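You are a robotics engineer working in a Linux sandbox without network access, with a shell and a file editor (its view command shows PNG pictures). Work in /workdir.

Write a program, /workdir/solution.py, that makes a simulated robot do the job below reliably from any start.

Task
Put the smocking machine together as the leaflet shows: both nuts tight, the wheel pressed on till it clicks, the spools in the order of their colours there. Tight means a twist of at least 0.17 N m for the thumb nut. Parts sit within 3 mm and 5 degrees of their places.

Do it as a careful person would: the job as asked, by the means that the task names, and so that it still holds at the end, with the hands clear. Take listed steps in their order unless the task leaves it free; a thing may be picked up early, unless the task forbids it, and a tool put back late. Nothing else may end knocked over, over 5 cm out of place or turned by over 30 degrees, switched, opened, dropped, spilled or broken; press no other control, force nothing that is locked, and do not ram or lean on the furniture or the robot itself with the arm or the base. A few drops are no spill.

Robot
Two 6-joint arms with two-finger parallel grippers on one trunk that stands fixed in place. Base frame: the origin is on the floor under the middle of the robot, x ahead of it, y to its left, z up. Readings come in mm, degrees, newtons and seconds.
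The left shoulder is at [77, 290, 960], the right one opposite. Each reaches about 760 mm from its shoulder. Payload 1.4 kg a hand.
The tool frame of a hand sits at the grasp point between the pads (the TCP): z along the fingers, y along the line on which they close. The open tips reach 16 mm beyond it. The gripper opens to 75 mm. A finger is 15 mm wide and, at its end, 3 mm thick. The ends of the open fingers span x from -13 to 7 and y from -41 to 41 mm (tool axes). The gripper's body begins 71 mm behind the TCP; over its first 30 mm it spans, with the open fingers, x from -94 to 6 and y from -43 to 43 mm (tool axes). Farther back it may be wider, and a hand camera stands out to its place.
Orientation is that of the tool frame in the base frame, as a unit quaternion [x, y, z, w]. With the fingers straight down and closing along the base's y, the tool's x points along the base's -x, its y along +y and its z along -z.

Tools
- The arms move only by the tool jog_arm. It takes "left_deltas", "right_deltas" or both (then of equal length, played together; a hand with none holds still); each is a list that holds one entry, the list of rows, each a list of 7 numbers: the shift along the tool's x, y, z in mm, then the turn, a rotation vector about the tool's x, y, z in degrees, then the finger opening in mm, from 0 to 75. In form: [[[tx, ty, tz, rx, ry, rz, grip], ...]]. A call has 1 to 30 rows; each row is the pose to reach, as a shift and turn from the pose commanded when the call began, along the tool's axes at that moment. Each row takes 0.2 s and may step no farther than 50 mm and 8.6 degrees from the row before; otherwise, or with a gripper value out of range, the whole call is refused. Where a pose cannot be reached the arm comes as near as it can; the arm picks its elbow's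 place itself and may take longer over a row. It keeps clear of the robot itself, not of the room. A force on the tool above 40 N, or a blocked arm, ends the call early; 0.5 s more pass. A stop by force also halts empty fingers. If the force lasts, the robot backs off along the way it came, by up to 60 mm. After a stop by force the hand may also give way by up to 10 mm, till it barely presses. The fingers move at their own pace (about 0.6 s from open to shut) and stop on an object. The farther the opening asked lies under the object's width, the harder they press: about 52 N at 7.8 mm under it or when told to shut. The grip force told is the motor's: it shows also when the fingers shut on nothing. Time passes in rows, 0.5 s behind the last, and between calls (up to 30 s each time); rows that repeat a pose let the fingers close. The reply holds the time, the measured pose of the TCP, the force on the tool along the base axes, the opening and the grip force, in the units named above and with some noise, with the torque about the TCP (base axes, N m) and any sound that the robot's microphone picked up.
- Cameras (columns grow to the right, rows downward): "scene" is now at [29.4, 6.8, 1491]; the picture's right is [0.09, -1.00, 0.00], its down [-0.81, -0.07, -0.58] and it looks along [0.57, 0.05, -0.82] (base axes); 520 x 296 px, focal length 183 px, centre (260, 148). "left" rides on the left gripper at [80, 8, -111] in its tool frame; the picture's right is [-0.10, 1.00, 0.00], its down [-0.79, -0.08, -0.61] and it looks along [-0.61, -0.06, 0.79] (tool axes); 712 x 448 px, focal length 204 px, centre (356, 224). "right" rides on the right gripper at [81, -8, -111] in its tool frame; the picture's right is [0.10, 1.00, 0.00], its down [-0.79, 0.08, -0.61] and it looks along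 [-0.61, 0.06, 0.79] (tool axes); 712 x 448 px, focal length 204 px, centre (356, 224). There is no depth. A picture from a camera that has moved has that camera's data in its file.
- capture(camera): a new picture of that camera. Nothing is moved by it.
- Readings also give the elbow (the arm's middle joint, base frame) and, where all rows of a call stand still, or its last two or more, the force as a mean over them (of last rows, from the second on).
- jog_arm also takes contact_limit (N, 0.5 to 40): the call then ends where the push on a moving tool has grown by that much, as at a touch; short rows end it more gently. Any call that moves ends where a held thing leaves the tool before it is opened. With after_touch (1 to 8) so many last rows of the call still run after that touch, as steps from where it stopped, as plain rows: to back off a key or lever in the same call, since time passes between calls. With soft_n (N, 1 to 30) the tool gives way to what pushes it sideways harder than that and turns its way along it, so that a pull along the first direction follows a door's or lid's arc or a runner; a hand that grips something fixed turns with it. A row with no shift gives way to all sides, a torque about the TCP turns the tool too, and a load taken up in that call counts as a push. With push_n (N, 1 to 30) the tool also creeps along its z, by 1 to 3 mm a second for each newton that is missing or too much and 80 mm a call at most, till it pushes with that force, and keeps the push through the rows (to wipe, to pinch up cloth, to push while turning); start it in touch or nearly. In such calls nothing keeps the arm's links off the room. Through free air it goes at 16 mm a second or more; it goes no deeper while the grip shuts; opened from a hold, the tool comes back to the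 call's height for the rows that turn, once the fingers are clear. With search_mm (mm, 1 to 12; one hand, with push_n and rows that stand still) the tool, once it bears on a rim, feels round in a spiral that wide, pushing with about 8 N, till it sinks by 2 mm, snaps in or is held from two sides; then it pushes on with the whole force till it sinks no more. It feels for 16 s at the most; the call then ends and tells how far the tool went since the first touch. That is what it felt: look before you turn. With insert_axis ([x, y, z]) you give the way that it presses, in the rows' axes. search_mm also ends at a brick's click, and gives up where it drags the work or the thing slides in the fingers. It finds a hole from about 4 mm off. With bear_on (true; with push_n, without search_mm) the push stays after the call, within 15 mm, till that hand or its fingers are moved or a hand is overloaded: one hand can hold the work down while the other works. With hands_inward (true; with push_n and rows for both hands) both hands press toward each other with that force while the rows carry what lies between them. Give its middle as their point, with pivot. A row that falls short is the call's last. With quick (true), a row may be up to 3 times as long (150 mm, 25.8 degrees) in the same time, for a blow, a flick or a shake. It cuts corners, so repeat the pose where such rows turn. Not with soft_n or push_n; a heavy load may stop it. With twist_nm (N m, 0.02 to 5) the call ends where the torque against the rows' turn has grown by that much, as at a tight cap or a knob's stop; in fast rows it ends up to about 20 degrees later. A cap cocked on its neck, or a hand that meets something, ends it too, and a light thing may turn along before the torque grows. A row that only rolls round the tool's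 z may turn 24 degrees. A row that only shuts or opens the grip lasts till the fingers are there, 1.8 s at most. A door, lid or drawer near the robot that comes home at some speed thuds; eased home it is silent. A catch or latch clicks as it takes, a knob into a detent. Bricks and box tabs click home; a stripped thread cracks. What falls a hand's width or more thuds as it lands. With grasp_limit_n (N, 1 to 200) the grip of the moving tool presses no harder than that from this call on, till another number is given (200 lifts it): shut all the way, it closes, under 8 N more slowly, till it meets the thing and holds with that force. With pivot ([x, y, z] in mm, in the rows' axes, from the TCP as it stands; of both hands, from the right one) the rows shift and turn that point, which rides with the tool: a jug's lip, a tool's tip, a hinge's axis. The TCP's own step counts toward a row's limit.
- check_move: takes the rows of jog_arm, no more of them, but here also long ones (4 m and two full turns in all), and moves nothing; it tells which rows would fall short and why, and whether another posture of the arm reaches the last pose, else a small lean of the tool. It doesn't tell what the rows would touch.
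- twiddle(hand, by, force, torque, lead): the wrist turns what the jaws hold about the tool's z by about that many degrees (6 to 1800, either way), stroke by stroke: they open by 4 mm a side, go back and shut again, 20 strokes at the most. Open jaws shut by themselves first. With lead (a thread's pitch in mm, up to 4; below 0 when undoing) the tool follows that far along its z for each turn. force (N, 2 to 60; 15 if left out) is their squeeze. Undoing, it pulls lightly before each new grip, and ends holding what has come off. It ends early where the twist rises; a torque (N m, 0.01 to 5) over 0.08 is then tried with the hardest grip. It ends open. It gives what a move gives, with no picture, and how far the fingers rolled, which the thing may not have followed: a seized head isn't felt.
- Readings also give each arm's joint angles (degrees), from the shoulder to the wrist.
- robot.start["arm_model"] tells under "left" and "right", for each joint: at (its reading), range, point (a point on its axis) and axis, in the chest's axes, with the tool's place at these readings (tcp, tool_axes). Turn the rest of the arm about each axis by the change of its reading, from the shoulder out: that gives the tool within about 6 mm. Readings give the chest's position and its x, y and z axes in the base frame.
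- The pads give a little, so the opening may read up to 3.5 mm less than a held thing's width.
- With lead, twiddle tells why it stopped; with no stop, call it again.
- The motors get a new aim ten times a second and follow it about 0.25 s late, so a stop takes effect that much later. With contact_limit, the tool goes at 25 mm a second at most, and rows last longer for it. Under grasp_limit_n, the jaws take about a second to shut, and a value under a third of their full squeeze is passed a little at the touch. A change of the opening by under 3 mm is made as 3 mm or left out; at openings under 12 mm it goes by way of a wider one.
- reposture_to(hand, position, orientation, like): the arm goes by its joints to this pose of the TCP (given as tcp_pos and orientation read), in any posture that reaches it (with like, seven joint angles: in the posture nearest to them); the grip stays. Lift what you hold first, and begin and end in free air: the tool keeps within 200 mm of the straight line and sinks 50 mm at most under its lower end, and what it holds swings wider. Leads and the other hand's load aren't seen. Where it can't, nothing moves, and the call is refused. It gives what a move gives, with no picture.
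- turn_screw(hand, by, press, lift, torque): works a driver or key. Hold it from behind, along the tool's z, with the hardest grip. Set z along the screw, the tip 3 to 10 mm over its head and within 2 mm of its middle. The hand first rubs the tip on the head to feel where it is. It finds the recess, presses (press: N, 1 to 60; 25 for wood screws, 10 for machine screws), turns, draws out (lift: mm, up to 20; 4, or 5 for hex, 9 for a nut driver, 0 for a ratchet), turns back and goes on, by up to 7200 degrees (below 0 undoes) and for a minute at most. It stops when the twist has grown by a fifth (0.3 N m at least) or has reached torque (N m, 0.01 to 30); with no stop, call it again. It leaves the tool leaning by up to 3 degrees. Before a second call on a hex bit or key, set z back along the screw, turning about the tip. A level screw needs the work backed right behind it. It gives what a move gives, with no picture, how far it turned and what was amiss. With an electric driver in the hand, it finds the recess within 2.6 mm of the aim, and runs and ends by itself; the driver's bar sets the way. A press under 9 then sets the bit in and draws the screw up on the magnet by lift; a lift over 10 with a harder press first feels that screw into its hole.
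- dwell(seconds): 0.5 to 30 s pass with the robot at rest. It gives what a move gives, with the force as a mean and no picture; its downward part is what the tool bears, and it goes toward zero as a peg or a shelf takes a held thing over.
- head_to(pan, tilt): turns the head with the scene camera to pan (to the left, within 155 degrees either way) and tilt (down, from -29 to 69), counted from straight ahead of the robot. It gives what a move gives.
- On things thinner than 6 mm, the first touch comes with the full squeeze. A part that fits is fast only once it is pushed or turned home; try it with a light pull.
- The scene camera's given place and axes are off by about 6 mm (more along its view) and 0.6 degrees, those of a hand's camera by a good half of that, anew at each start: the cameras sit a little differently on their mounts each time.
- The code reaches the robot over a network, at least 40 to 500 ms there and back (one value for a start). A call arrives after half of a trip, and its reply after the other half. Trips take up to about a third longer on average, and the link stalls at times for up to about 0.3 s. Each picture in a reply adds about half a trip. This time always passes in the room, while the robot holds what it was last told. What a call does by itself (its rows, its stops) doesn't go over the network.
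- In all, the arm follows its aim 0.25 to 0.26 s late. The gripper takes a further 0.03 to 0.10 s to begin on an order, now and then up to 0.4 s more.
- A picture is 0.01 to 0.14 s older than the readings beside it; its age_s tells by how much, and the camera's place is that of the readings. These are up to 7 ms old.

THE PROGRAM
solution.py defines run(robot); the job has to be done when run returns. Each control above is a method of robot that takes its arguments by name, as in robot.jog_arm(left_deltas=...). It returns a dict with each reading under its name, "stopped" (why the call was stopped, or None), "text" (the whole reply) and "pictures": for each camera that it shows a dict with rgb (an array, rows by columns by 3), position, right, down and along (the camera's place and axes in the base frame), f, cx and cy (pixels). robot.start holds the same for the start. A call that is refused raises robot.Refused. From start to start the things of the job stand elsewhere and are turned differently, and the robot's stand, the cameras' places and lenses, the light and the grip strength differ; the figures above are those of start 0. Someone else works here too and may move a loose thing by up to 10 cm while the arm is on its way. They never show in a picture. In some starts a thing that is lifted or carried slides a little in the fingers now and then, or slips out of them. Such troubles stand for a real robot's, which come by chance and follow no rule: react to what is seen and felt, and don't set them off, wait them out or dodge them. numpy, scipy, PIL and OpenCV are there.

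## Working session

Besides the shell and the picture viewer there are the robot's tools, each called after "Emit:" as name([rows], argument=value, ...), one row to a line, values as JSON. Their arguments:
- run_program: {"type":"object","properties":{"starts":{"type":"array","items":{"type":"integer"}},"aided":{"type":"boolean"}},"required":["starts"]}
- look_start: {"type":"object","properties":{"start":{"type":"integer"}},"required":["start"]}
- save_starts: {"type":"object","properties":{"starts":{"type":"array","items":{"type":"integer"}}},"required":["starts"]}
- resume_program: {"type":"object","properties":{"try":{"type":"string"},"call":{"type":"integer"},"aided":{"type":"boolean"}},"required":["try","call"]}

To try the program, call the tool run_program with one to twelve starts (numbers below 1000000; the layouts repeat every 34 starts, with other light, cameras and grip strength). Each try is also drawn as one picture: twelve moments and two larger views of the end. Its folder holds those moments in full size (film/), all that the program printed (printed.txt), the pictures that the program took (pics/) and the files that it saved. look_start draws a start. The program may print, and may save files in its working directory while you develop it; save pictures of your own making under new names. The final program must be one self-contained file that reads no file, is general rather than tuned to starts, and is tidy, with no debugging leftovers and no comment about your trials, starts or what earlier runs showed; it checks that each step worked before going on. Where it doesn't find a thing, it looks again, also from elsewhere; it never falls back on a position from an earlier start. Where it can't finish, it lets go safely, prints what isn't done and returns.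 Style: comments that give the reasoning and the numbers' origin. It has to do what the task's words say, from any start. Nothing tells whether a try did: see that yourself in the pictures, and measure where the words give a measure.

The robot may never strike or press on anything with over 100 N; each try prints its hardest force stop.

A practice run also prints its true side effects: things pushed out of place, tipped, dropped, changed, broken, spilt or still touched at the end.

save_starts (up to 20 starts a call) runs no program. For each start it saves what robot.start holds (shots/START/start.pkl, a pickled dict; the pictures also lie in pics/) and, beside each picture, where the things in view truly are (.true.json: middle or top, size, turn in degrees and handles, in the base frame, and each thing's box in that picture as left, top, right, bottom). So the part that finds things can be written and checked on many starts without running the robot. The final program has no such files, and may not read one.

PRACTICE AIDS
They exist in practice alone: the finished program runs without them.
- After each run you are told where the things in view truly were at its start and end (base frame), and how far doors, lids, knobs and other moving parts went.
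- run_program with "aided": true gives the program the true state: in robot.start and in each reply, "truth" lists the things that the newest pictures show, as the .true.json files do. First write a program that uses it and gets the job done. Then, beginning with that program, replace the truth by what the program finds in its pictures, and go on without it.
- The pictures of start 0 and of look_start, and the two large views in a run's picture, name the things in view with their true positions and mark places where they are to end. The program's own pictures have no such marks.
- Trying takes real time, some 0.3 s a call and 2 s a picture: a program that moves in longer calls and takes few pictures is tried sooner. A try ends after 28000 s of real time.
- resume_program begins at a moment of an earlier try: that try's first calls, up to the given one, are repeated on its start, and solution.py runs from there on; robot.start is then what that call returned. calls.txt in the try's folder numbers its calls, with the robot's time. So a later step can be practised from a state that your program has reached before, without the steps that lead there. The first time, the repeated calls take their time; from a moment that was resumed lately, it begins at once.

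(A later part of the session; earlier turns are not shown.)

```bash
cd /workdir; cat src/a_geom.py src/b_joints.py src/c_shape.py src/d_parts.py
```

```text
import itertools

import cv2
import numpy as np
from scipy.spatial import ConvexHull
from scipy.spatial.transform import Rotation

# ----------------------------------------------------------------------------
# Poses: 4 x 4 matrices, millimetres and degrees
# ----------------------------------------------------------------------------

X, Y, Z = np.eye(3)


def unit(v):
    v = np.asarray(v, float)
    return v / np.maximum(np.linalg.norm(v, axis=-1, keepdims=True), 1e-12)


def norm(v):
    return float(np.linalg.norm(v))


def wrap(angle, period=360.0):
    return (angle + period / 2) % period - period / 2


def rot(axis, degrees=1.0):
    """Rotation matrix of the rotation vector axis * degrees."""
    return cv2.Rodrigues(np.radians(np.asarray(axis, float) * degrees))[0]


def rotvec(R):
    return Rotation.from_matrix(R[:3, :3]).as_rotvec(degrees=True)


def pose(p=(0, 0, 0), R=None):
    T = np.eye(4)
    T[:3, 3] = p
    if R is not None:
        T[:3, :3] = R
    return T


def inv(T):
    return pose(-T[:3, :3].T @ T[:3, 3], T[:3, :3].T)


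def apply(T, points):
    """The points moved by the pose T; an array of poses gives a set of points for each."""
    if T.ndim > 2:
        return np.asarray(points, float) @ T[..., :3, :3].swapaxes(-1, -2) + T[..., None, :3, 3]
    return np.asarray(points, float) @ T[:3, :3].T + T[:3, 3]


def nudge(T, step):
    """T shifted by step[:3] and turned about its own origin by step[3:], both in the outer axes."""
    return pose(T[:3, 3] + step[:3], rot(step[3:]) @ T[:3, :3])


def gap(T, ref):
    """The step that nudges ref to T."""
    return np.r_[T[:3, 3] - ref[:3, 3], rotvec(T[:3, :3] @ ref[:3, :3].T)]


def shifted(T, by):
    return pose(by) @ T


def turned(T, about, R):
    """T turned by R round the point `about`."""
    return pose(about + R @ (T[:3, 3] - about), R @ T[:3, :3])


def heading(v):
    return float(np.degrees(np.arctan2(v[1], v[0])))


def angle_between(a, b):
    return float(np.degrees(np.arccos(np.clip(unit(a) @ unit(b), -1, 1))))


def swing(a, b):
    """The smallest rotation that takes direction a to direction b."""
    axis = np.cross(unit(a), unit(b))
    if norm(axis) < 1e-9:
        axis = np.cross(a, X if abs(unit(a)[0]) < 0.9 else Y)
    return rot(unit(axis), angle_between(a, b))


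def trace(*words):  # DEV
    with open("trace.txt", "a") as f: print(*[np.array2string(w, precision=2, suppress_small=True, max_line_width=200) if isinstance(w, np.ndarray) else w for w in words], file=f)  # DEV
from a_geom import *
# ----------------------------------------------------------------------------
# Kinematics. Lengths and ranges are those of the robot's arm model; side is 1 for the left arm, -1 for the right
# ----------------------------------------------------------------------------

DOWN = np.diag([-1.0, 1.0, -1.0])  # the tool's axes with the fingers straight down
UPPER_ARM, FOREARM, WRIST, HAND = np.array([[0, 0, 264], [245, 0, 60], [0, 0, -74], [-44, 0, -166.3]])
SHOULDER_OUT = 20.0
# The elbow is straight at 14 degrees, and near that the arm loses its way; 38 costs only 11 mm of reach.
JOINT_RANGE = np.array([[-148, 173], [-88, 118], [38, 175], [-88, 88], [2, 178], [-118, 118]], float)


def pointing(p, azimuth, tilt):
    """The tool at p, its fingers tilted from straight down toward the azimuth, closing along a level line."""
    return pose(p, rot(Z, azimuth) @ rot(Y, -tilt) @ DOWN)


def shoulder(side):
    return np.array([60.0, 300.0 * side, 960.0])


def chain(side, q):
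    """The tool's pose at the joint angles q, and each joint's axis and a point on it."""
    a = rot(Z, -side * q[0])
    b = a @ rot(Y, q[1])
    c = b @ rot(Y, q[2] - 90)
    d = c @ rot(Y, q[3] - 90)
    e = d @ rot(X, side * (q[4] - 90))
    f = e @ rot(Z, side * q[5])
    points = np.cumsum([shoulder(side), a @ X * SHOULDER_OUT, b @ UPPER_ARM, c @ FOREARM, d @ WRIST, 0 * X], axis=0)
    axes = np.array([-side * Z, a @ Y, a @ Y, a @ Y, side * d @ X, side * e @ Z])
    return pose(points[-1] + f @ HAND, f @ DOWN), axes, points


def forward(side, q):
    return chain(side, q)[0]


def jacobian(side, q, offset=0.0):
    """Shift (mm) and turn (degrees) of the point at this offset from the TCP, for a degree of each joint."""
    T, axes, points = chain(side, q)
    return np.c_[np.radians(np.cross(axes, T[:3, 3] + offset - points)), axes].T


def backward(side, T):
    """The joint angles for one tool pose or an array of them. Beyond reach, the elbow comes out straight."""
    f = T[..., :3, :3] @ DOWN
    wrist = T[..., :3, 3] - f @ HAND - shoulder(side)
    pan = np.arctan2(wrist[..., 1], wrist[..., 0])
    cos, sin = np.cos(pan)[..., None], np.sin(pan)[..., None]
    ahead, across = cos * f[..., 0, :] + sin * f[..., 1, :], cos * f[..., 1, :] - sin * f[..., 0, :]
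    pitch = np.arctan2(ahead[..., 2], f[..., 2, 2])
    lean, roll = -np.arcsin(np.clip(across[..., 2], -1, 1)), np.arctan2(across[..., 0], across[..., 1])
    out = np.hypot(wrist[..., 0], wrist[..., 1]) - SHOULDER_OUT - WRIST[2] * np.sin(pitch)
    up = wrist[..., 2] - WRIST[2] * np.cos(pitch)
    upper, fore = norm(UPPER_ARM), norm(FOREARM)
    bend = np.arccos(np.clip((out ** 2 + up ** 2 - upper ** 2 - fore ** 2) / (2 * upper * fore), -1, 1))
    lift = np.arctan2(out, up) - np.arctan2(fore * np.sin(bend), upper + fore * np.cos(bend))
    elbow = bend + np.arctan2(FOREARM[2], FOREARM[0])
    q = [-side * pan, lift, elbow, pitch - lift - elbow + np.pi, np.pi / 2 + side * lean, side * roll]
    return np.degrees(np.stack(q, -1))


def spare(q):
    """Degrees left to the nearest end of a joint's range."""
    return np.minimum(q - JOINT_RANGE[:, 0], JOINT_RANGE[:, 1] - q).min(-1)
from a_geom import *
# ----------------------------------------------------------------------------
# Shapes: the edges that a camera can see, and convex solids that hide them
# ----------------------------------------------------------------------------


class Solid:
    """A convex body, kept as its corners and its faces' planes."""

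    def __init__(self, corners):
        self.corners = np.asarray(corners, float)
        self.planes = np.unique(ConvexHull(self.corners).equations.round(6), axis=0)
        self.middle = (self.corners.min(0) + self.corners.max(0)) / 2
        self.radius = np.linalg.norm(self.corners - self.middle, axis=1).max()

    def hides(self, points, eye):
        """Which points lie behind this body, seen from eye. It is thinned so as not to hide its own edges."""
        ray = eye - points
        t = np.clip(((self.middle - points) * ray).sum(1) / (ray * ray).sum(1), 0, 1)
        near = np.flatnonzero(((points + t[:, None] * ray - self.middle) ** 2).sum(1) < self.radius ** 2)
        hidden = np.zeros(len(points), bool)
        if len(near):
            height = points[near] @ self.planes[:, :3].T + self.planes[:, 3] + 0.12
            rate = ray[near] @ self.planes[:, :3].T
            t = -height / np.where(np.abs(rate) < 1e-9, 1e-9, rate)
            enter = np.where(rate <= -1e-9, t, 0).max(1).clip(0, None)
            hidden[near] = enter < np.where(rate > -1e-9, t, 1).min(1).clip(None, 1)
        return hidden

    def cloud(self, pitch):
        """Points all over the surface, about `pitch` apart."""
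        points = []
        for a, b, c in self.corners[ConvexHull(self.corners).simplices]:
            count = int(2 * max(norm(b - a), norm(c - a), norm(c - b)) / pitch) + 1
            u, v = np.array(np.triu_indices(count + 1))[..., None] / count
            points.append(a + v * (b - a) + u * (c - b))
        points = np.vstack([self.corners] + points)
        return points[np.unique(np.floor(points / pitch), axis=0, return_index=True)[1]]


def box_corners(lo, hi):
    return np.array(list(itertools.product(*zip(lo, hi))), float)


def circle(centre, axis, radius, count):
    """Points and tangents of a circle round a coordinate axis."""
    u, v = np.roll(axis, 1), np.roll(axis, 2)
    a = (np.arange(count)[:, None] + 0.5) * 2 * np.pi / count
    return centre + radius * (np.cos(a) * u + np.sin(a) * v), np.cos(a) * v - np.sin(a) * u


class Shape:
    """A thing's edges as rows of: point, tangent, length, and a radius where the row is the axis of a round
    side, whose outline depends on the eye."""

    def __init__(self, pitch=1.0):
        self.pitch = pitch
        self.rows = np.zeros((0, 8))
        self.solids = []

    def line(self, a, b, radius=0.0):
        a, b = np.asarray(a, float), np.asarray(b, float)
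        count = max(2, int(round(norm(b - a) / self.pitch)))
        t = (np.arange(count)[:, None] + 0.5) / count
        rest = np.tile(np.r_[unit(b - a), norm(b - a) / count, radius], (count, 1))
        self.rows = np.vstack([self.rows, np.hstack([a + t * (b - a), rest])])

    def loop(self, corners):
        for a, b in zip(corners, np.roll(corners, 1, axis=0)):
            self.line(a, b)

    def rectangle(self, x0, x1, y0, y1, z):
        self.loop([(x0, y0, z), (x1, y0, z), (x1, y1, z), (x0, y1, z)])

    def rim(self, centre, axis, radius):
        count = max(12, int(round(2 * np.pi * radius / self.pitch)))
        rest = np.tile([2 * np.pi * radius / count, 0], (count, 1))
        self.rows = np.vstack([self.rows, np.hstack([*circle(np.asarray(centre), axis, radius, count), rest])])

    def box(self, lo, hi, edges=True):
        corners = box_corners(lo, hi)
        self.solids.append(Solid(corners))
        for a, b in itertools.combinations(corners, 2):
            if edges and np.count_nonzero(a - b) == 1:
                self.line(a, b)

    def prism(self, outline, y0, y1):
        """The edges of an outline in x and z, drawn out along y."""
        for y in (y0, y1):
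            self.loop([(x, y, z) for x, z in outline])
        for x, z in outline:
            self.line((x, y0, z), (x, y1, z))

    def rod(self, centre, axis, radius, start, end, rims=(True, True)):
        ends = [np.asarray(centre) + axis * start, np.asarray(centre) + axis * end]
        self.solids.append(Solid(np.vstack([circle(e, axis, radius, 16)[0] for e in ends])))
        self.line(*ends, radius)
        self.line(*ends, -radius)
        for e, drawn in zip(ends, rims):
            if drawn:
                self.rim(e, axis, radius)

    def edges(self, eye):
        """Points, tangents and lengths of all edges for an eye in the shape's frame, hidden ones too."""
        point, tangent, radius = self.rows[:, :3], self.rows[:, 3:6], self.rows[:, 7:]
        out = eye - point
        out -= tangent * (out * tangent).sum(1, keepdims=True)
        sine = np.clip(np.abs(radius) / np.maximum(np.linalg.norm(out, axis=1, keepdims=True), 1e-6), 0, 1)
        out = unit(out)
        point = point + radius * np.sqrt(1 - sine ** 2) * np.cross(tangent, out) + np.abs(radius) * sine * out
        return point, tangent, self.rows[:, 6]

    def hides(self, points, eye):
        hidden = np.zeros(len(points), bool)
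        for solid in self.solids:
            hidden |= solid.hides(points, eye)
        return hidden

    def corners(self):
        return np.vstack([s.corners for s in self.solids])

    def cloud(self, pitch):
        return np.vstack([s.cloud(pitch) for s in self.solids])
from c_shape import *
# ----------------------------------------------------------------------------
# The kit, as measured in close pictures. All places are in the board's frame: its origin is under the middle of
# the machine's base, x runs away from the robot, y to the left, and z is the height over the floor
# ----------------------------------------------------------------------------

TABLE, MAT, BASE = 740.0, 749.1, 765.0  # heights of the three surfaces
BOARD = np.array([[-190.0, -400.0], [130.0, 400.0]])
SLOT_X, SLOT_Y = 25.0, 85.0  # middles of the base's two slots
PIN_X, PIN_Y, PIN_TOP = -47.0, (80.0, 40.0, 0.0, -40.0, -80.0), 787.0  # the spools' pins, from the left
CHEEK_FOOT = 753.0  # height of a seated cheek's bottom
CHEEK_HEIGHT, CHEEK_SLOT, STUD_X, STUD_TOP = 67.0, 28.0, 16.5, 84.5  # in the cheek's own frame
JOURNAL, SHOULDER = 6.0, 99.0  # a roller's bearing radius, and where the drive roller steps down for the wheel
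LYING = rot(X, 90)  # lays a round part's axis (its z) along -y


def slot(shape, x, y, top):
    """A slot for a cheek."""
    shape.rectangle(x - 25.5, x + 25.5, y - 6.4, y + 6.4, top)
    shape.box((x - 25.5, y - 6.4, top - 1), (x + 25.5, y + 6.4, top - 0.5), edges=False)


def board_shape():
    s = Shape(2.5)
    s.box((*BOARD[0], TABLE), (*BOARD[1], MAT), edges=False)
    s.rectangle(-185.1, 124.9, -395.1, 395.1, MAT)
    s.box((10, 180, MAT), (90, 320, 760.9))  # the cheeks' rack
    s.box((-155, -340, MAT), (-95.2, -300, 758.9))  # the wheel's stand
    for side in (1, -1):
        slot(s, 50, 250 + side * 35, 760.9)
        s.box((-13.5, side * 83 - 255, MAT), (83.5, side * 83 - 245, 767))  # the rollers' cradle
    s.pitch = 1.0
    for y in PIN_Y:
        s.rod((-130, 200 + 1.25 * y, 0), Z, 1.9, MAT, 761.2, (False, True))  # pegs for spare spools
    return s


def base_shape():
    s = Shape(2.5)
    s.box((-70, -100, MAT), (70, 100, BASE))
    for side in (1, -1):
        slot(s, SLOT_X, side * SLOT_Y, BASE)
    s.pitch = 1.0
    for y in PIN_Y:
        s.rod((PIN_X, y, 0), Z, 2.4, BASE, PIN_TOP, (False, True))
    return s


def leaflet_shape():
    """The leaflet on its easel. The origin is under the middle of its lower edge, at the table's height."""
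    s = Shape(4.0)
    s.loop(on_leaflet([(-210, 0), (210, 0), (210, 300), (-210, 300)]))
    s.pitch = 1.5
    s.line(*on_leaflet([(-76, 33), (-6, 11.5)]))  # the base in the drawing of the finished machine
    s.line(*on_leaflet([(-6, 11.5), (15, 29.5)]))
    s.solids.append(Solid(np.vstack([on_leaflet([(-210, 300), (210, 300), (-210, 0), (210, 0)]), box_corners((0, -210, 0), (193, 210, 1))])))
    return s


def on_leaflet(places):
    """Points of the leaflet, given in mm to the right and up from the middle of its lower edge. It leans by 30 degrees."""
    return np.asarray(places, float) @ [-Y, rot(Y, 30) @ Z] + Z * 5.4


def cheek_shape():
    s, top, low = Shape(), CHEEK_HEIGHT - 0.2, CHEEK_SLOT - 0.2
    s.prism([(-24.8, 0), (24.8, 0), (24.8, top), (6.4, top), (6.4, low), (-6.4, low), (-6.4, top), (-24.8, top)], -5.9, 5.9)
    for x0, x1, z in ((-24.8, -6.4, top), (6.4, 24.8, top), (-24.8, 24.8, low)):
        s.box((x0, -5.9, 0), (x1, 5.9, z), edges=False)
    s.rod((STUD_X, 0, 0), Z, 2.9, top, STUD_TOP)
    s.rod((-STUD_X, 0, 0), Z, 2.65, top, 74.7)
    return s


def roller_shape(drive):
    s = Shape(1.5)
    s.rod(0 * Z, Z, 12.65, -73, 73)
    s.rod(0 * Z, Z, 5.9, -94, -73, (True, False))
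    s.rod(0 * Z, Z, 5.9, 73, SHOULDER if drive else 94, (False, True))
    if drive:
        s.rod(0 * Z, Z, 3.8, SHOULDER, 112.3, (False, True))
    return s


def block_shape():
    s = Shape(0.7)
    s.box((-10.9, 7, -7), (10.9, 9.4, 7))
    s.box((-10.9, -9.4, -7), (10.9, -7, 7))
    s.box((-5.8, -7, -7), (5.8, 7, 7))
    return s


def strap_shape():
    s = Shape(0.7)
    s.box((-24.85, -7.2, -4.35), (24.85, 7.2, 4.35))
    for x, z in itertools.product((STUD_X, -STUD_X), (4.35, -4.35)):
        s.rim((x, 0, z), Z, 3.5)
    return s


def nut_shape():
    s = Shape(0.7)
    s.rod(0 * Z, Z, 12.3, -1.8, 6.7)
    s.rod(0 * Z, Z, 6.0, -6.7, -1.8, (True, False))
    for z in (6.7, -6.7):
        s.rim(z * Z, Z, 3.5)
    return s


def wheel_shape():
    s = Shape()
    s.rod(0 * Z, Z, 21.9, -7.6, 7.6)
    s.rim(-7.9 * Z, Z, 4.2)
    return s


def spool_shape():
    s = Shape(0.7)
    s.rod(0 * Z, Z, 11.1, -14.3, 14.3, (False, False))
    for z in (15, -15):
        s.rod(0 * Z, Z, 11.8, *sorted((z, z * 14.3 / 15)))
        s.rim(z * Z, Z, 3.5)
    return s


class Kind:
    """A sort of part.
    grips: closing axis, point between the pads, width, how far the tips may reach past that point (best first), cost;
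    rests: the axes that point up when it lies still, the usual one first;
    flips: the axes about which half a turn leaves it the same, as any turn about z does for a round part;
    weight in N."""

    def __init__(self, name, shape, grips, rests, flips=(), round_part=False, weight=0.2):
        self.name, self.shape, self.round, self.weight = name, shape, round_part, weight
        self.rests = [swing(up, Z) for up in rests]
        self.flips = [np.eye(3)] + [rot(axis, 180) for axis in flips]
        spins = [rot(Z, a) for a in range(0, 360, 10)] if round_part else [np.eye(3)]
        self.alike = np.array([pose(R=flip @ spin) for flip in self.flips for spin in spins])
        self.corners, self.cloud = shape.corners(), shape.cloud(3.0)
        grasps = []  # the tool's pose in the part's frame, coming from all round each closing axis
        for axis, point, width, depths, cost in grips:
            for y, angle, depth in itertools.product((axis, -axis), range(0, 360, 5), depths):
                z = rot(axis, angle) @ np.roll(axis, 1)
                T = pose(point, np.c_[np.cross(y, z), y, z]) @ pose(Z * depth - TIP_MIDDLE)
                grasps.append((T, width, cost + 0.25 * abs(depths[0] - depth)))
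        self.grasps, self.widths, self.costs = map(np.array, zip(*grasps))
        Kind.known[name] = self  # DEV

    known = {}  # DEV
    def __reduce__(self): return (kind_named, (self.name,))  # DEV

    def resting(self, R, x, y, level):
        """Its pose when it is turned by R and its lowest point is at that level."""
        return pose((x, y, level - (self.corners @ R[2]).min()), R)

    def upright(self, T):
        """Whether at the pose T it lies the usual way up."""
        return ((T @ self.alike)[:, 2, :3] @ self.rests[0][2]).max() > 0.99


def kind_named(name): return Kind.known[name]  # DEV
TIP_MIDDLE = np.array([1.75, 0, 16])  # the middle of the fingers' end edge, in the tool frame
CHEEK = Kind("cheek", cheek_shape(), [(Y, (-14, 0, 52), 12.0, (10,), 0), (X, (0, 0, 55), 49.6, (6, 3, 0), 4)],
             (Z, Y, -Y, X, -X), weight=0.8)
DRIVE_ROLLER = Kind("drive roller", roller_shape(True), [(X, (0, 0, 0), 25.3, (9, 6, 4), 0)], (X,), (), True, 3.0)
TOP_ROLLER = Kind("top roller", roller_shape(False), [(X, (0, 0, 0), 25.3, (9, 6, 4), 0)], (X,), (X,), True, 3.0)
# Blocks and straps go in right beside a roller's end, whose crest the fingers pass best if they hold them off the middle.
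BLOCK = Kind("bearing block", block_shape(), [(Y, (0, 0, 0), 19.0, (3, 1, -1, -2, -3), 0), (Y, (5, 0, 0), 19.0, (2, 0, -1, -2), 0.5),
                                              (X, (0, 0, 0), 21.8, (3, 1, -1), 4), (Z, (0, 0, 0), 14.0, (3, 1, -1), 4)], (Z, X, Y), (X, Y, Z))
STRAP = Kind("top strap", strap_shape(), [(Y, (0, 0, 0), 14.5, (2, 0), 0), (Y, (15, 0, 0), 14.5, (2, 1, 0, -1), 0.5),
                                          (X, (0, 0, 0), 49.7, (2, 0, -1), 4), (Z, (0, 0, 0), 8.7, (3, 1), 4)], (Z, Y), (X, Y, Z))
NUT = Kind("thumb nut", nut_shape(), [(X, (0, 0, 2.5), 24.6, (5, 3, 1), 0)], (Z, X, -Z), (), True)
WHEEL = Kind("hand wheel", wheel_shape(), [(X, (0, 0, 0), 44.0, (5, 3, 1), 0)], (X, Z, -Z), (), True, 0.3)
SPOOL = Kind("spool", spool_shape(), [(X, (0, 0, 0), 23.0, (4, 1, -2), 0)], (Z, X), (X,), True)
PARTS = {CHEEK: 2, DRIVE_ROLLER: 1, BLOCK: 2, TOP_ROLLER: 1, STRAP: 2, NUT: 2, WHEEL: 1, SPOOL: 5}
# How a part sits in the board's rack, cradle or stand. Whether it is there is for the pictures to tell.
HOLDERS = [(CHEEK, pose((50, 215, 751))), (CHEEK, pose((50, 285, 751))), (DRIVE_ROLLER, pose((0, -250, 766.8), LYING)),
           (TOP_ROLLER, pose((70, -250, 766.8), LYING)), (WHEEL, pose((-123.5, -320, 772.7), LYING))]


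class Thing:
    """One part and where it is believed to be; if it is lost, where it was seen last, or None."""

    def __init__(self, kind):
        self.kind, self.T, self.colour = kind, None, None
        self.lost, self.held, self.fitted, self.leaning = True, False, False, False

    @property
    def body(self):
        return self.kind.shape, self.T


class Relief:
    """The height of whatever stands on the table, on a grid of 1 mm. The hands come from above, so a pose that
    clears this can also be reached straight down."""

    LOW, SIZE = np.array([-620.0, -850.0]), np.array([980, 1800])

    def __init__(self, bodies, under=None):
        self.heights = np.full(self.SIZE, TABLE, np.float32) if under is None else under.heights.copy()
        self.widened = {}
        for shape, T in bodies:
            for solid in shape.solids:
                cells = self.cells(apply(T, solid.corners))
                (i0, j0), (i1, j1) = cells.min(0), cells.max(0) + 1
                x, y = np.ogrid[i0:i1, j0:j1]
                top, bottom = np.inf, -np.inf
                for *normal, offset in solid.planes @ inv(T):
                    level = -(normal[0] * (x + self.LOW[0]) + normal[1] * (y + self.LOW[1]) + offset)
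                    if normal[2] > -1e-5:
                        top = np.minimum(top, level / max(normal[2], 1e-5))
                    else:
                        bottom = np.maximum(bottom, level / normal[2])
                patch = self.heights[i0:i1, j0:j1]
                patch[:] = np.where(top >= bottom, np.maximum(patch, top), patch)

    def cells(self, points):
        return np.round(points[..., :2] - self.LOW).astype(int).clip(0, self.SIZE - 1)

    def height(self, points, margin):
        """The height of the highest thing within `margin` mm of each point."""
        if margin not in self.widened:
            disc = cv2.getStructuringElement(cv2.MORPH_ELLIPSE, (2 * margin + 1,) * 2)
            self.widened[margin] = cv2.dilate(self.heights, disc)
        cells = self.cells(points)
        return self.widened[margin][cells[..., 0], cells[..., 1]]

    def clearance(self, points, margin):
        return (points[..., 2] - self.height(points, margin)).min(-1)


class World:
    """The board, the machine's base on it, the parts, and where the robot stands (site: its frame in the board's)."""

    def __init__(self, site):
        self.site = site
        self.board, self.base = (board_shape(), np.eye(4)), (base_shape(), np.eye(4))
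        self.things, self.scenery = [Thing(kind) for kind, count in PARTS.items() for _ in range(count)], []
        beam, cloths = Shape(), Shape()
        beam.box((-100, -420, TABLE), (125, 420, 900), edges=False)  # it carries the arms
        cloths.box((-230, 660, TABLE), (320, 940, 850), edges=False)  # heaps at the table's left end
        self.ground = Relief([self.board, (beam, site), (cloths, np.eye(4))])

    def machine(self):
        return [self.base] + [t.body for t in self.things if t.fitted and not t.held]

    def move_base(self, T):
        """The base lies loose on the mat, and takes along what is fitted to it."""
        for thing in self.things:
            if thing.fitted:
                thing.T = T @ inv(self.base[1]) @ thing.T
        self.base = self.base[0], T

    def lost(self):
        return [t for t in self.things if t.lost]

    def loose(self):
        return [t for t in self.things if not (t.fitted or t.held or t.lost)]

    def bodies(self, but=None):
        """All that stands still."""
        return [self.board, self.base] + self.scenery + [t.body for t in self.things if not (t.held or t.lost or t is but)]

    def relief(self, but=None):
        return Relief(self.bodies(but)[1:], self.ground)

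    def floors(self):
        """The broad boxes of the board and the base, on which a part can lie: (solid, pose), the lowest first."""
        return [(s, T) for shape, T in (self.board, self.base) for s in shape.solids if np.ptp(s.corners, axis=0)[:2].min() > 45]

    def level(self, points):
        """The height of the floor under each point."""
        level = np.full(np.shape(points)[:-1], TABLE)
        for solid, T in self.floors():
            over = (np.abs(apply(inv(T), points) - solid.middle)[..., :2] < np.ptp(solid.corners, axis=0)[:2] / 2).all(-1)
            level[over] = solid.corners[:, 2].max()
        return level
```

```bash
cd /workdir; cat src/e_view.py src/f_board.py src/f_hand.py
```

```text
from d_parts import *
# ----------------------------------------------------------------------------
# Pictures, and fitting shapes to their edges
# ----------------------------------------------------------------------------

DIRECTIONS = 12  # bins of edge direction in the maps for coarse searches


def sample(image, uv):
    uv = uv.astype(np.float32)
    return cv2.remap(image, uv[..., 0], uv[..., 1], cv2.INTER_LINEAR, borderMode=cv2.BORDER_REPLICATE)


class View:
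    """A picture, its camera's pose (axes: right, down, along) and the (shape, pose) pairs that ride with it."""

    def __init__(self, picture):
        self.rgb = np.asarray(picture["rgb"], np.uint8)
        axes = np.array([picture["right"], picture["down"], picture["along"]], float).T
        self.told = pose(picture["position"], Rotation.from_matrix(axes).as_matrix())
        self.T = self.told.copy()
        self.f = float(picture["f"])
        self.centre = np.array([picture["cx"], picture["cy"]]) - 0.5  # pixel indices count from a pixel's middle
        self.size = np.array(self.rgb.shape[1::-1])
        self.riders = []
        # Brightness and two colour differences, the latter weighted up since shading hardly changes them.
        # A lens blurs light, not grey values, so edges are located with the camera's gamma undone. The
        # logarithm makes contrasts count alike in light and shade; the 25 keeps the grain of black areas down.
        rgb = self.rgb.astype(np.float32)
        mix = np.float32([[0.3, 1.2, 0.5], [0.5, -1.2, 0.5], [0.2, 0, -1.0]])
        self.light = cv2.GaussianBlur(110 * (rgb / 110) ** 1.8, (0, 0), 0.6) @ mix
        self.tone = np.log(cv2.GaussianBlur(rgb, (0, 0), 0.6) + 25) @ mix
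        self.maps = {}

    def project(self, points, T=None):
        """Pixels and depths of points in the base frame, for the camera at T."""
        local = apply(inv(self.T if T is None else T), points)
        return self.centre + self.f * local[..., :2] / np.maximum(local[..., 2:], 1e-3), local[..., 2]

    def rays(self, uv):
        uv = (np.asarray(uv, float) - self.centre) / self.f
        return unit(np.concatenate([uv, np.ones_like(uv[..., :1])], -1) @ self.T[:3, :3].T)

    def on_level(self, uv, z):
        ray = self.rays(uv)
        return self.T[:3, 3] + ray * (z - self.T[2, 3]) / np.minimum(ray[..., 2:], -1e-3)

    def inside(self, uv, border=3):
        return ((uv >= border) & (uv <= self.size - 1 - border)).all(-1)

    def hidden(self, points, things):
        """Which points are behind the things, or behind what rides with the camera."""
        hidden = np.zeros(len(points), bool)
        for shape, T in list(things) + [(s, self.T @ T) for s, T in self.riders]:
            rest = np.flatnonzero(~hidden)
            back = inv(T)
            hidden[rest] = shape.hides(apply(back, points[rest]), apply(back, self.T[:3, 3]))
        return hidden

    def edges(self, things, others=()):
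        """The visible edge points of things (base frame), their tangents, and their lengths in pixels."""
        parts = []
        for shape, T in things:
            point, tangent, length = shape.edges(apply(inv(T), self.T[:3, 3]))
            parts.append(np.c_[apply(T, point), tangent @ T[:3, :3].T, length])
        rows = np.vstack(parts)
        uv, depth = self.project(rows[:, :3])
        pixels = np.linalg.norm(self.project(rows[:, :3] + rows[:, 3:6] * rows[:, 6:])[0] - uv, axis=1)
        # About one point for every 1.5 pixels of edge is all that the picture can tell apart.
        keep = (depth > 20) & self.inside(uv) & (np.diff(np.floor(np.cumsum(pixels.clip(0, 1.5)) / 1.5), prepend=0) > 0)
        rows, pixels = rows[keep], pixels[keep].clip(1.5, 4)
        keep = ~self.hidden(rows[:, :3], list(things) + list(others))
        return rows[keep, :3], rows[keep, 3:6], pixels[keep]

    def normals(self, points, tangents):
        uv = self.project(points)[0]
        along = unit(self.project(points + tangents * 0.1)[0] - uv)
        return uv, np.stack([-along[..., 1], along[..., 0]], -1)

    def peaks(self, uv, normal, reach):
        """The picture's steps along each normal: offsets to a fraction of a pixel, and strengths from 0 to 1."""
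        offsets = np.arange(-reach - 1, reach + 1.01, 0.5)
        line = uv[:, None] + normal[:, None] * offsets[:, None]
        along = normal[:, None, ::-1] * [1, -1]
        profile = sum(sample(self.light, line + along * k) for k in (-1, 0, 1)) / 3
        step = np.linalg.norm(profile[:, 2:] - profile[:, :-2], axis=2)
        left, mid, right = step[:, :-2], step[:, 1:-1], step[:, 2:]
        top = (mid > left) & (mid >= right)
        offset = offsets[2:-2] + 0.25 * top * (right - left) / np.maximum(2 * mid - left - right, 1e-6)
        contrast = mid / (profile[:, 2:-2, 0] + 10)
        return offset, top * contrast ** 2 / (contrast ** 2 + 0.09 ** 2)

    def edge_maps(self, blur):
        """For each direction, how near a pixel is to an edge that runs so, less what chance gives there."""
        if blur not in self.maps:
            gx, gy = (cv2.Sobel(self.tone, cv2.CV_32F, *d, scale=1 / 8) for d in ((1, 0), (0, 1)))
            xx, xy, yy = (gx * gx).sum(2), (gx * gy).sum(2), (gy * gy).sum(2)
            across = 0.5 * np.arctan2(2 * xy, xx - yy)
            power = xx + yy
            strength = power / (power + 0.03 ** 2 + 1.5 * cv2.GaussianBlur(power, (0, 0), 2))
            maps = []
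            for k in range(DIRECTIONS):
                m = strength * np.maximum(np.cos(2 * (across - k * np.pi / DIRECTIONS)), 0) ** 3
                m = cv2.GaussianBlur(m.astype(np.float32), (0, 0), blur) * np.sqrt(1 + blur ** 2)
                maps.append(m - 0.7 * cv2.GaussianBlur(m, (0, 0), 3 * blur + 2))
            self.maps[blur] = np.array(maps, np.float32)
        return self.maps[blur]

    def match(self, points, tangents, weights, blur):
        """Coarse scores of many sets of edge points (last two axes: point, xyz) at once."""
        uv, normal = self.normals(points, tangents)
        k = np.round(np.arctan2(normal[..., 1], normal[..., 0]) * DIRECTIONS / np.pi).astype(int) % DIRECTIONS
        at = np.round(uv).clip(0, self.size - 1).astype(int)
        return (self.edge_maps(blur)[k, at[..., 1], at[..., 0]] * self.inside(uv)) @ weights


def edge_equations(view, points, tangents, weights, origin, spread):
    """Normal equations for a small move (mm, and degrees about origin) that lays the points on the picture's
    edges, looked for within about `spread` pixels; and the length of edge that is found already."""
    if len(points) == 0:
        return np.zeros((6, 6)), np.zeros(6), 0.0
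    uv, normal = view.normals(points, tangents)
    offset, strength = view.peaks(uv, normal, np.ceil(2.5 * spread))
    fit = strength * np.exp(-0.5 * (offset / spread) ** 2)
    best = fit.argmax(1)[:, None]
    miss, fit = np.take_along_axis(offset, best, 1)[:, 0], np.take_along_axis(fit, best, 1)[:, 0]
    depth = view.project(points)[1][:, None]
    slope = np.c_[view.f * normal, -(normal * (uv - view.centre)).sum(1)] / depth @ view.T[:3, :3].T
    J = np.c_[slope, np.radians(np.cross(points - origin, slope))]
    # Errors along an edge go together over some 8 pixels, and are about half the spread.
    w = fit * weights / 8 / (0.5 * spread) ** 2
    return J.T @ (J * w[:, None]), J.T @ (w * miss), float(fit @ weights)


def belief(shift, turn, R=None):
    """The information matrix of a pose known to these deviations (mm, degrees) along the axes R."""
    axes = np.kron(np.eye(2), np.eye(3) if R is None else R[:3, :3])
    return axes @ np.diag(np.r_[np.ones(3) * shift, np.ones(3) * turn] ** -2.0) @ axes.T


class Fit:
    """A fitted pose, its information matrix, and how many of the pixels of edge in view were found."""

    def __init__(self, T, information, found, visible):
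        self.T, self.information, self.found, self.visible = T, information, found, visible
        self.share = found / max(visible, 1.0)


def fit_thing(views, shape, start, prior, information, others=(), spreads=(3, 2, 1.4, 1, 0.8)):
    """The pose of shape that agrees best with the views and with the prior pose."""
    T = start
    for spread in spreads:
        seen = [(v, *v.edges([(shape, T)], others)) for v in views]
        back = inv(T)
        for _ in range(3):
            move = T @ back
            H, g, found = information.copy(), information @ gap(prior, T), 0.0
            for view, points, tangents, weights in seen:
                h, b, f = edge_equations(view, apply(move, points), tangents @ move[:3, :3].T, weights, T[:3, 3], spread)
                H, g, found = H + h, g + b, found + f
            T = nudge(T, np.linalg.solve(H, g))
    return Fit(T, H, found, sum(s[3].sum() for s in seen))


def best_fit(fits):
    """The best of several fits of one thing. The first is the likeliest, so another must beat it by a tenth."""
    worth = np.array([fit.found - fit.visible / 3 for fit in fits])
    worth[0] += 0.1 * abs(worth[0])
    return fits[worth.argmax()]


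def fit_camera(sights, start, prior, information, others=(), spreads=(4, 2.5, 1.5, 1, 0.8)):
    """The camera pose that agrees best with the prior pose and with sights: (view, things in it) from one place."""
    T = start
    for spread in spreads:
        for view, _ in sights:
            view.T = T
        seen = [(view, *view.edges(things, others)) for view, things in sights]
        for _ in range(3):
            H, g, found = information.copy(), information @ gap(prior, T), 0.0
            for view, points, tangents, weights in seen:
                view.T = T
                h, b, f = edge_equations(view, points, tangents, weights, T[:3, 3], spread)
                H, g, found = H + h, g - b, found + f
            T = nudge(T, np.linalg.solve(H, g))
    return Fit(T, H, found, sum(s[3].sum() for s in seen))


def distinct(scores, places, apart, count):
    """Indices of the best scores whose places are at least `apart` from each other."""
    scores, chosen = np.array(scores, float), []
    while len(chosen) < count and np.isfinite(scores.max()):
        chosen.append(int(scores.argmax()))
        scores[np.linalg.norm(places - places[chosen[-1]], axis=1) < apart] = -np.inf
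    return chosen


def locate_camera(view, things, prior, information, others=()):
    """Like fit_camera, for a prior of any width: turning the camera makes up for most of any error of its pose,
    so turns are tried first, out to three deviations."""
    view.T = prior
    points, tangents, weights = view.edges(things, others)
    if len(points) == 0:
        return Fit(prior, information, 0.0, 0.0)
    eye = prior[:3, 3]
    variance = np.diag(np.linalg.inv(information))
    doubt = np.sqrt(variance[3:].max() + variance[:3].max() * np.degrees(1 / np.median(np.linalg.norm(points - eye, axis=1))) ** 2)
    if doubt < 0.6:
        return fit_camera([(view, things)], prior, prior, information, others, (3, 2, 1.4, 1, 0.8))
    steps = np.arange(-12, 13.0)
    turns = np.array([w for w in itertools.product(steps, repeat=3) if norm(w) <= min(3 * doubt, 12)])
    some = slice(None, None, len(points) // 300 + 1)
    batches = np.array_split(Rotation.from_rotvec(turns, degrees=True).as_matrix(), len(turns) // 200 + 1)
    scores = np.concatenate([view.match((points[some] - eye) @ R + eye, tangents[some] @ R, weights[some], 3) for R in batches])
    fits = [fit_camera([(view, things)], nudge(prior, np.r_[0, 0, 0, turns[k]]), prior, information, others, (7, 5, 3, 2, 1.4, 1, 0.8))
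            for k in distinct(scores, turns, 2.5, 4)]
    return max(fits, key=lambda fit: fit.found)
from e_find import *
# ----------------------------------------------------------------------------
# Finding the board, and the machine's base on it
# ----------------------------------------------------------------------------


def find_board(view):
    """The board's pose in the robot's base frame from a scene picture, or None. The machine's green base is the
    greenest patch of that size at table height in front of the robot; the edges then give the exact place."""
    x, y = np.meshgrid(np.arange(200, 850, 4.0), np.arange(-600, 600, 4.0), indexing="ij")
    uv = view.project(np.stack([x, y, np.full_like(x, BASE)], -1))[0]
    green = np.clip(-sample(view.tone, uv)[..., 1], 0, 0.3) * view.inside(uv)
    inner, outer = cv2.blur(green, (50, 35)), cv2.blur(green, (70, 55))
    best = np.unravel_index((1.5 * inner - outer).argmax(), x.shape)
    guess, board, base = pose((x[best], y[best], 0)), board_shape(), base_shape()
    board.rows, board.solids = np.vstack([board.rows, base.rows]), board.solids + base.solids
    information = belief((25, 25, 0.1), (0.01, 0.01, 10))
    fits = [fit_thing([view], board, guess @ pose(R=rot(Z, yaw)), guess, information, spreads=(3, 2, 1.4, 1)) for yaw in (0, -7, 7, -14, 14)]
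    fit = max(fits, key=lambda f: f.found)
    trace("board", fit.T[:3, 3], rotvec(fit.T), "%.2f" % fit.share)  # DEV
    return fit.T if fit.share > 0.3 else None


def follow_base(view, world, others):
    """Measures the base in a located view, for the work pushes it about; if it is not near its last place, looks for
    it within 12 cm. Returns whether it is seen well."""
    shape, T = world.base

    def fit_from(start):
        return fit_thing([view], shape, start, start, belief((3, 3, 0.01), (0.001, 0.001, 2)), others, (4, 2.5, 1.5, 1, 0.8))

    near = sharpness(view, apply(T, box_corners((-50, -80, BASE), (50, 80, BASE)))).max() > 0.75
    others = others + [world.board] + world.machine()[1:]
    fit = fit_from(T)
    if near and fit.visible > 350 and fit.share < 0.55:
        points, tangents, lengths = shape.edges(apply(inv(T), view.T[:3, 3]))
        some = np.flatnonzero(~shape.hides(points, apply(inv(T), view.T[:3, 3])))[::3]
        steps = np.array(list(itertools.product(range(-120, 121, 5), range(-120, 121, 5), [0], [0], [0], range(-24, 25, 4))), float)
        poses = np.array([nudge(T, step) for step in steps])
        scores = np.concatenate([view.match(apply(P, points[some]), tangents[some] @ P[:, :3, :3].swapaxes(1, 2), lengths[some], 3)
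                                 for P in np.array_split(poses, 40)])
        fit = best_fit([fit] + [fit_from(poses[k]) for k in distinct(scores, steps, 9, 5)])
    step = gap(fit.T, T)
    seen = fit.found > 250 and fit.share > 0.55
    if near: trace("  base %.2f %d" % (fit.share, fit.found), step[[0, 1, 5]], gap(fit.T, np.eye(4))[[0, 1, 5]])  # DEV
    moved = norm(step * [1, 1, 0, 0, 0, 1.7])  # about what its corners have gone; under 0.6 mm is scatter
    if near and seen and moved > 0.6:
        world.move_base(fit.T)
    return seen and (near or moved < 2)
from f_board import *
from b_joints import *
# ----------------------------------------------------------------------------
# The hand's own shape, in the tool frame, as one hand's camera shows the other hand
# ----------------------------------------------------------------------------

FULL_OPENING = 75.0
TIP, TIP_FRONT, TIP_REAR = 16.0, 7.5, -4.0
# A finger is a wedge. For each level z: its front and rear edge (x), and its inner and outer face (y, from the pad).
FINGER = [(TIP, TIP_FRONT, TIP_REAR, 0, 2.5), (-14, 8, -35, 0.5, 7), (-36, 8.5, -62, 2, 16), (-52, 9, -90, 2.5, 22),
          (-70, 9, -90, 2.5, 22)]
# The two outlines of a finger that its own camera sees against the table.
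FINGER_OUTLINES = [[(7.78, 1.89, 14.13), (8.03, 6.86, -14.26), (8.35, 12.25, -28), (8.67, 21.7, -51.6)],
                   [(-2.83, -0.12, 15), (-17.12, -0.04, 0), (-34.77, 1.15, -20)], [(-2.83, 0.3, 16.13), (-2.83, 1.5, 16.13)]]


def finger_solids(opening, sides=(1, -1), fatter=0.0):
    return [Solid([(x, side * (opening / 2 + y), z + fatter) for z, front, rear, inner, outer in levels
                   for x in (front + fatter, rear - fatter) for y in (inner - fatter, outer + fatter)])
            for side in sides for levels in zip(FINGER, FINGER[1:])]


def body_solids():
    return [Solid(box_corners((-94, -50, -85), (8, 50, -60))), Solid(box_corners((-76, -32, -200), (-12, 32, -85)))]


def hand_screen(opening):
    """What the hand hides from its camera, with a rim for the picture's blur."""
    shape = Shape()
    shape.solids = finger_solids(opening, fatter=0.7) + body_solids()
    return shape


def finger_outlines(opening):
    shape = Shape()
    for side, outline in itertools.product((1, -1), FINGER_OUTLINES):
        corners = (np.array(outline) + Y * opening / 2) * [1, side, 1]
        for a, b in zip(corners, corners[1:]):
            shape.line(a, b)
    return shape


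class HandCloud:
    """Points on the hand for clearance checks: dense on the fingertips, which work within a millimetre or two
    of other things, and sparse on the rest, which keeps well away."""

    def __init__(self):
        tip, *root = finger_solids(0, (1,))
        housing = apply(pose((80, 0, -110), rot(Y, -37.5)), box_corners((-23, -32, -26), (23, 32, 2)))
        strut = box_corners((-12, -16, -130), (75, 16, -118))
        rest = body_solids() + [Solid(housing), Solid(strut)]
        self.fine = tip.cloud(2.5), np.vstack([s.cloud(7.0) for s in root]), np.vstack([s.cloud(12.0) for s in rest])
        self.rough = tip.corners, np.vstack([s.corners for s in root]), np.vstack([s.corners for s in rest])

    def points(self, opening, rough=False):
        tip, root, rest = self.rough if rough else self.fine
        return [np.vstack([p + Y * opening / 2, (p + Y * opening / 2) * [1, -1, 1]]) for p in (tip, root)] + [rest]

    def clearance(self, relief, T, opening, rough=False, wider=0):
        """Spare height of the hand at one pose or many; 0 is the least that is worked with. A rough check takes
        the corners only: quick, and right wherever it finds no room."""
        margins = ((1, 1.0), (3, 3.0), (8, 6.0))  # sideways and below: for the tips, the fingers' roots, the rest
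        return np.min([relief.clearance(apply(T, points), beside + wider) - below
                       for points, (beside, below) in zip(self.points(opening, rough), margins)], axis=0)


HAND_CLOUD = HandCloud()
```

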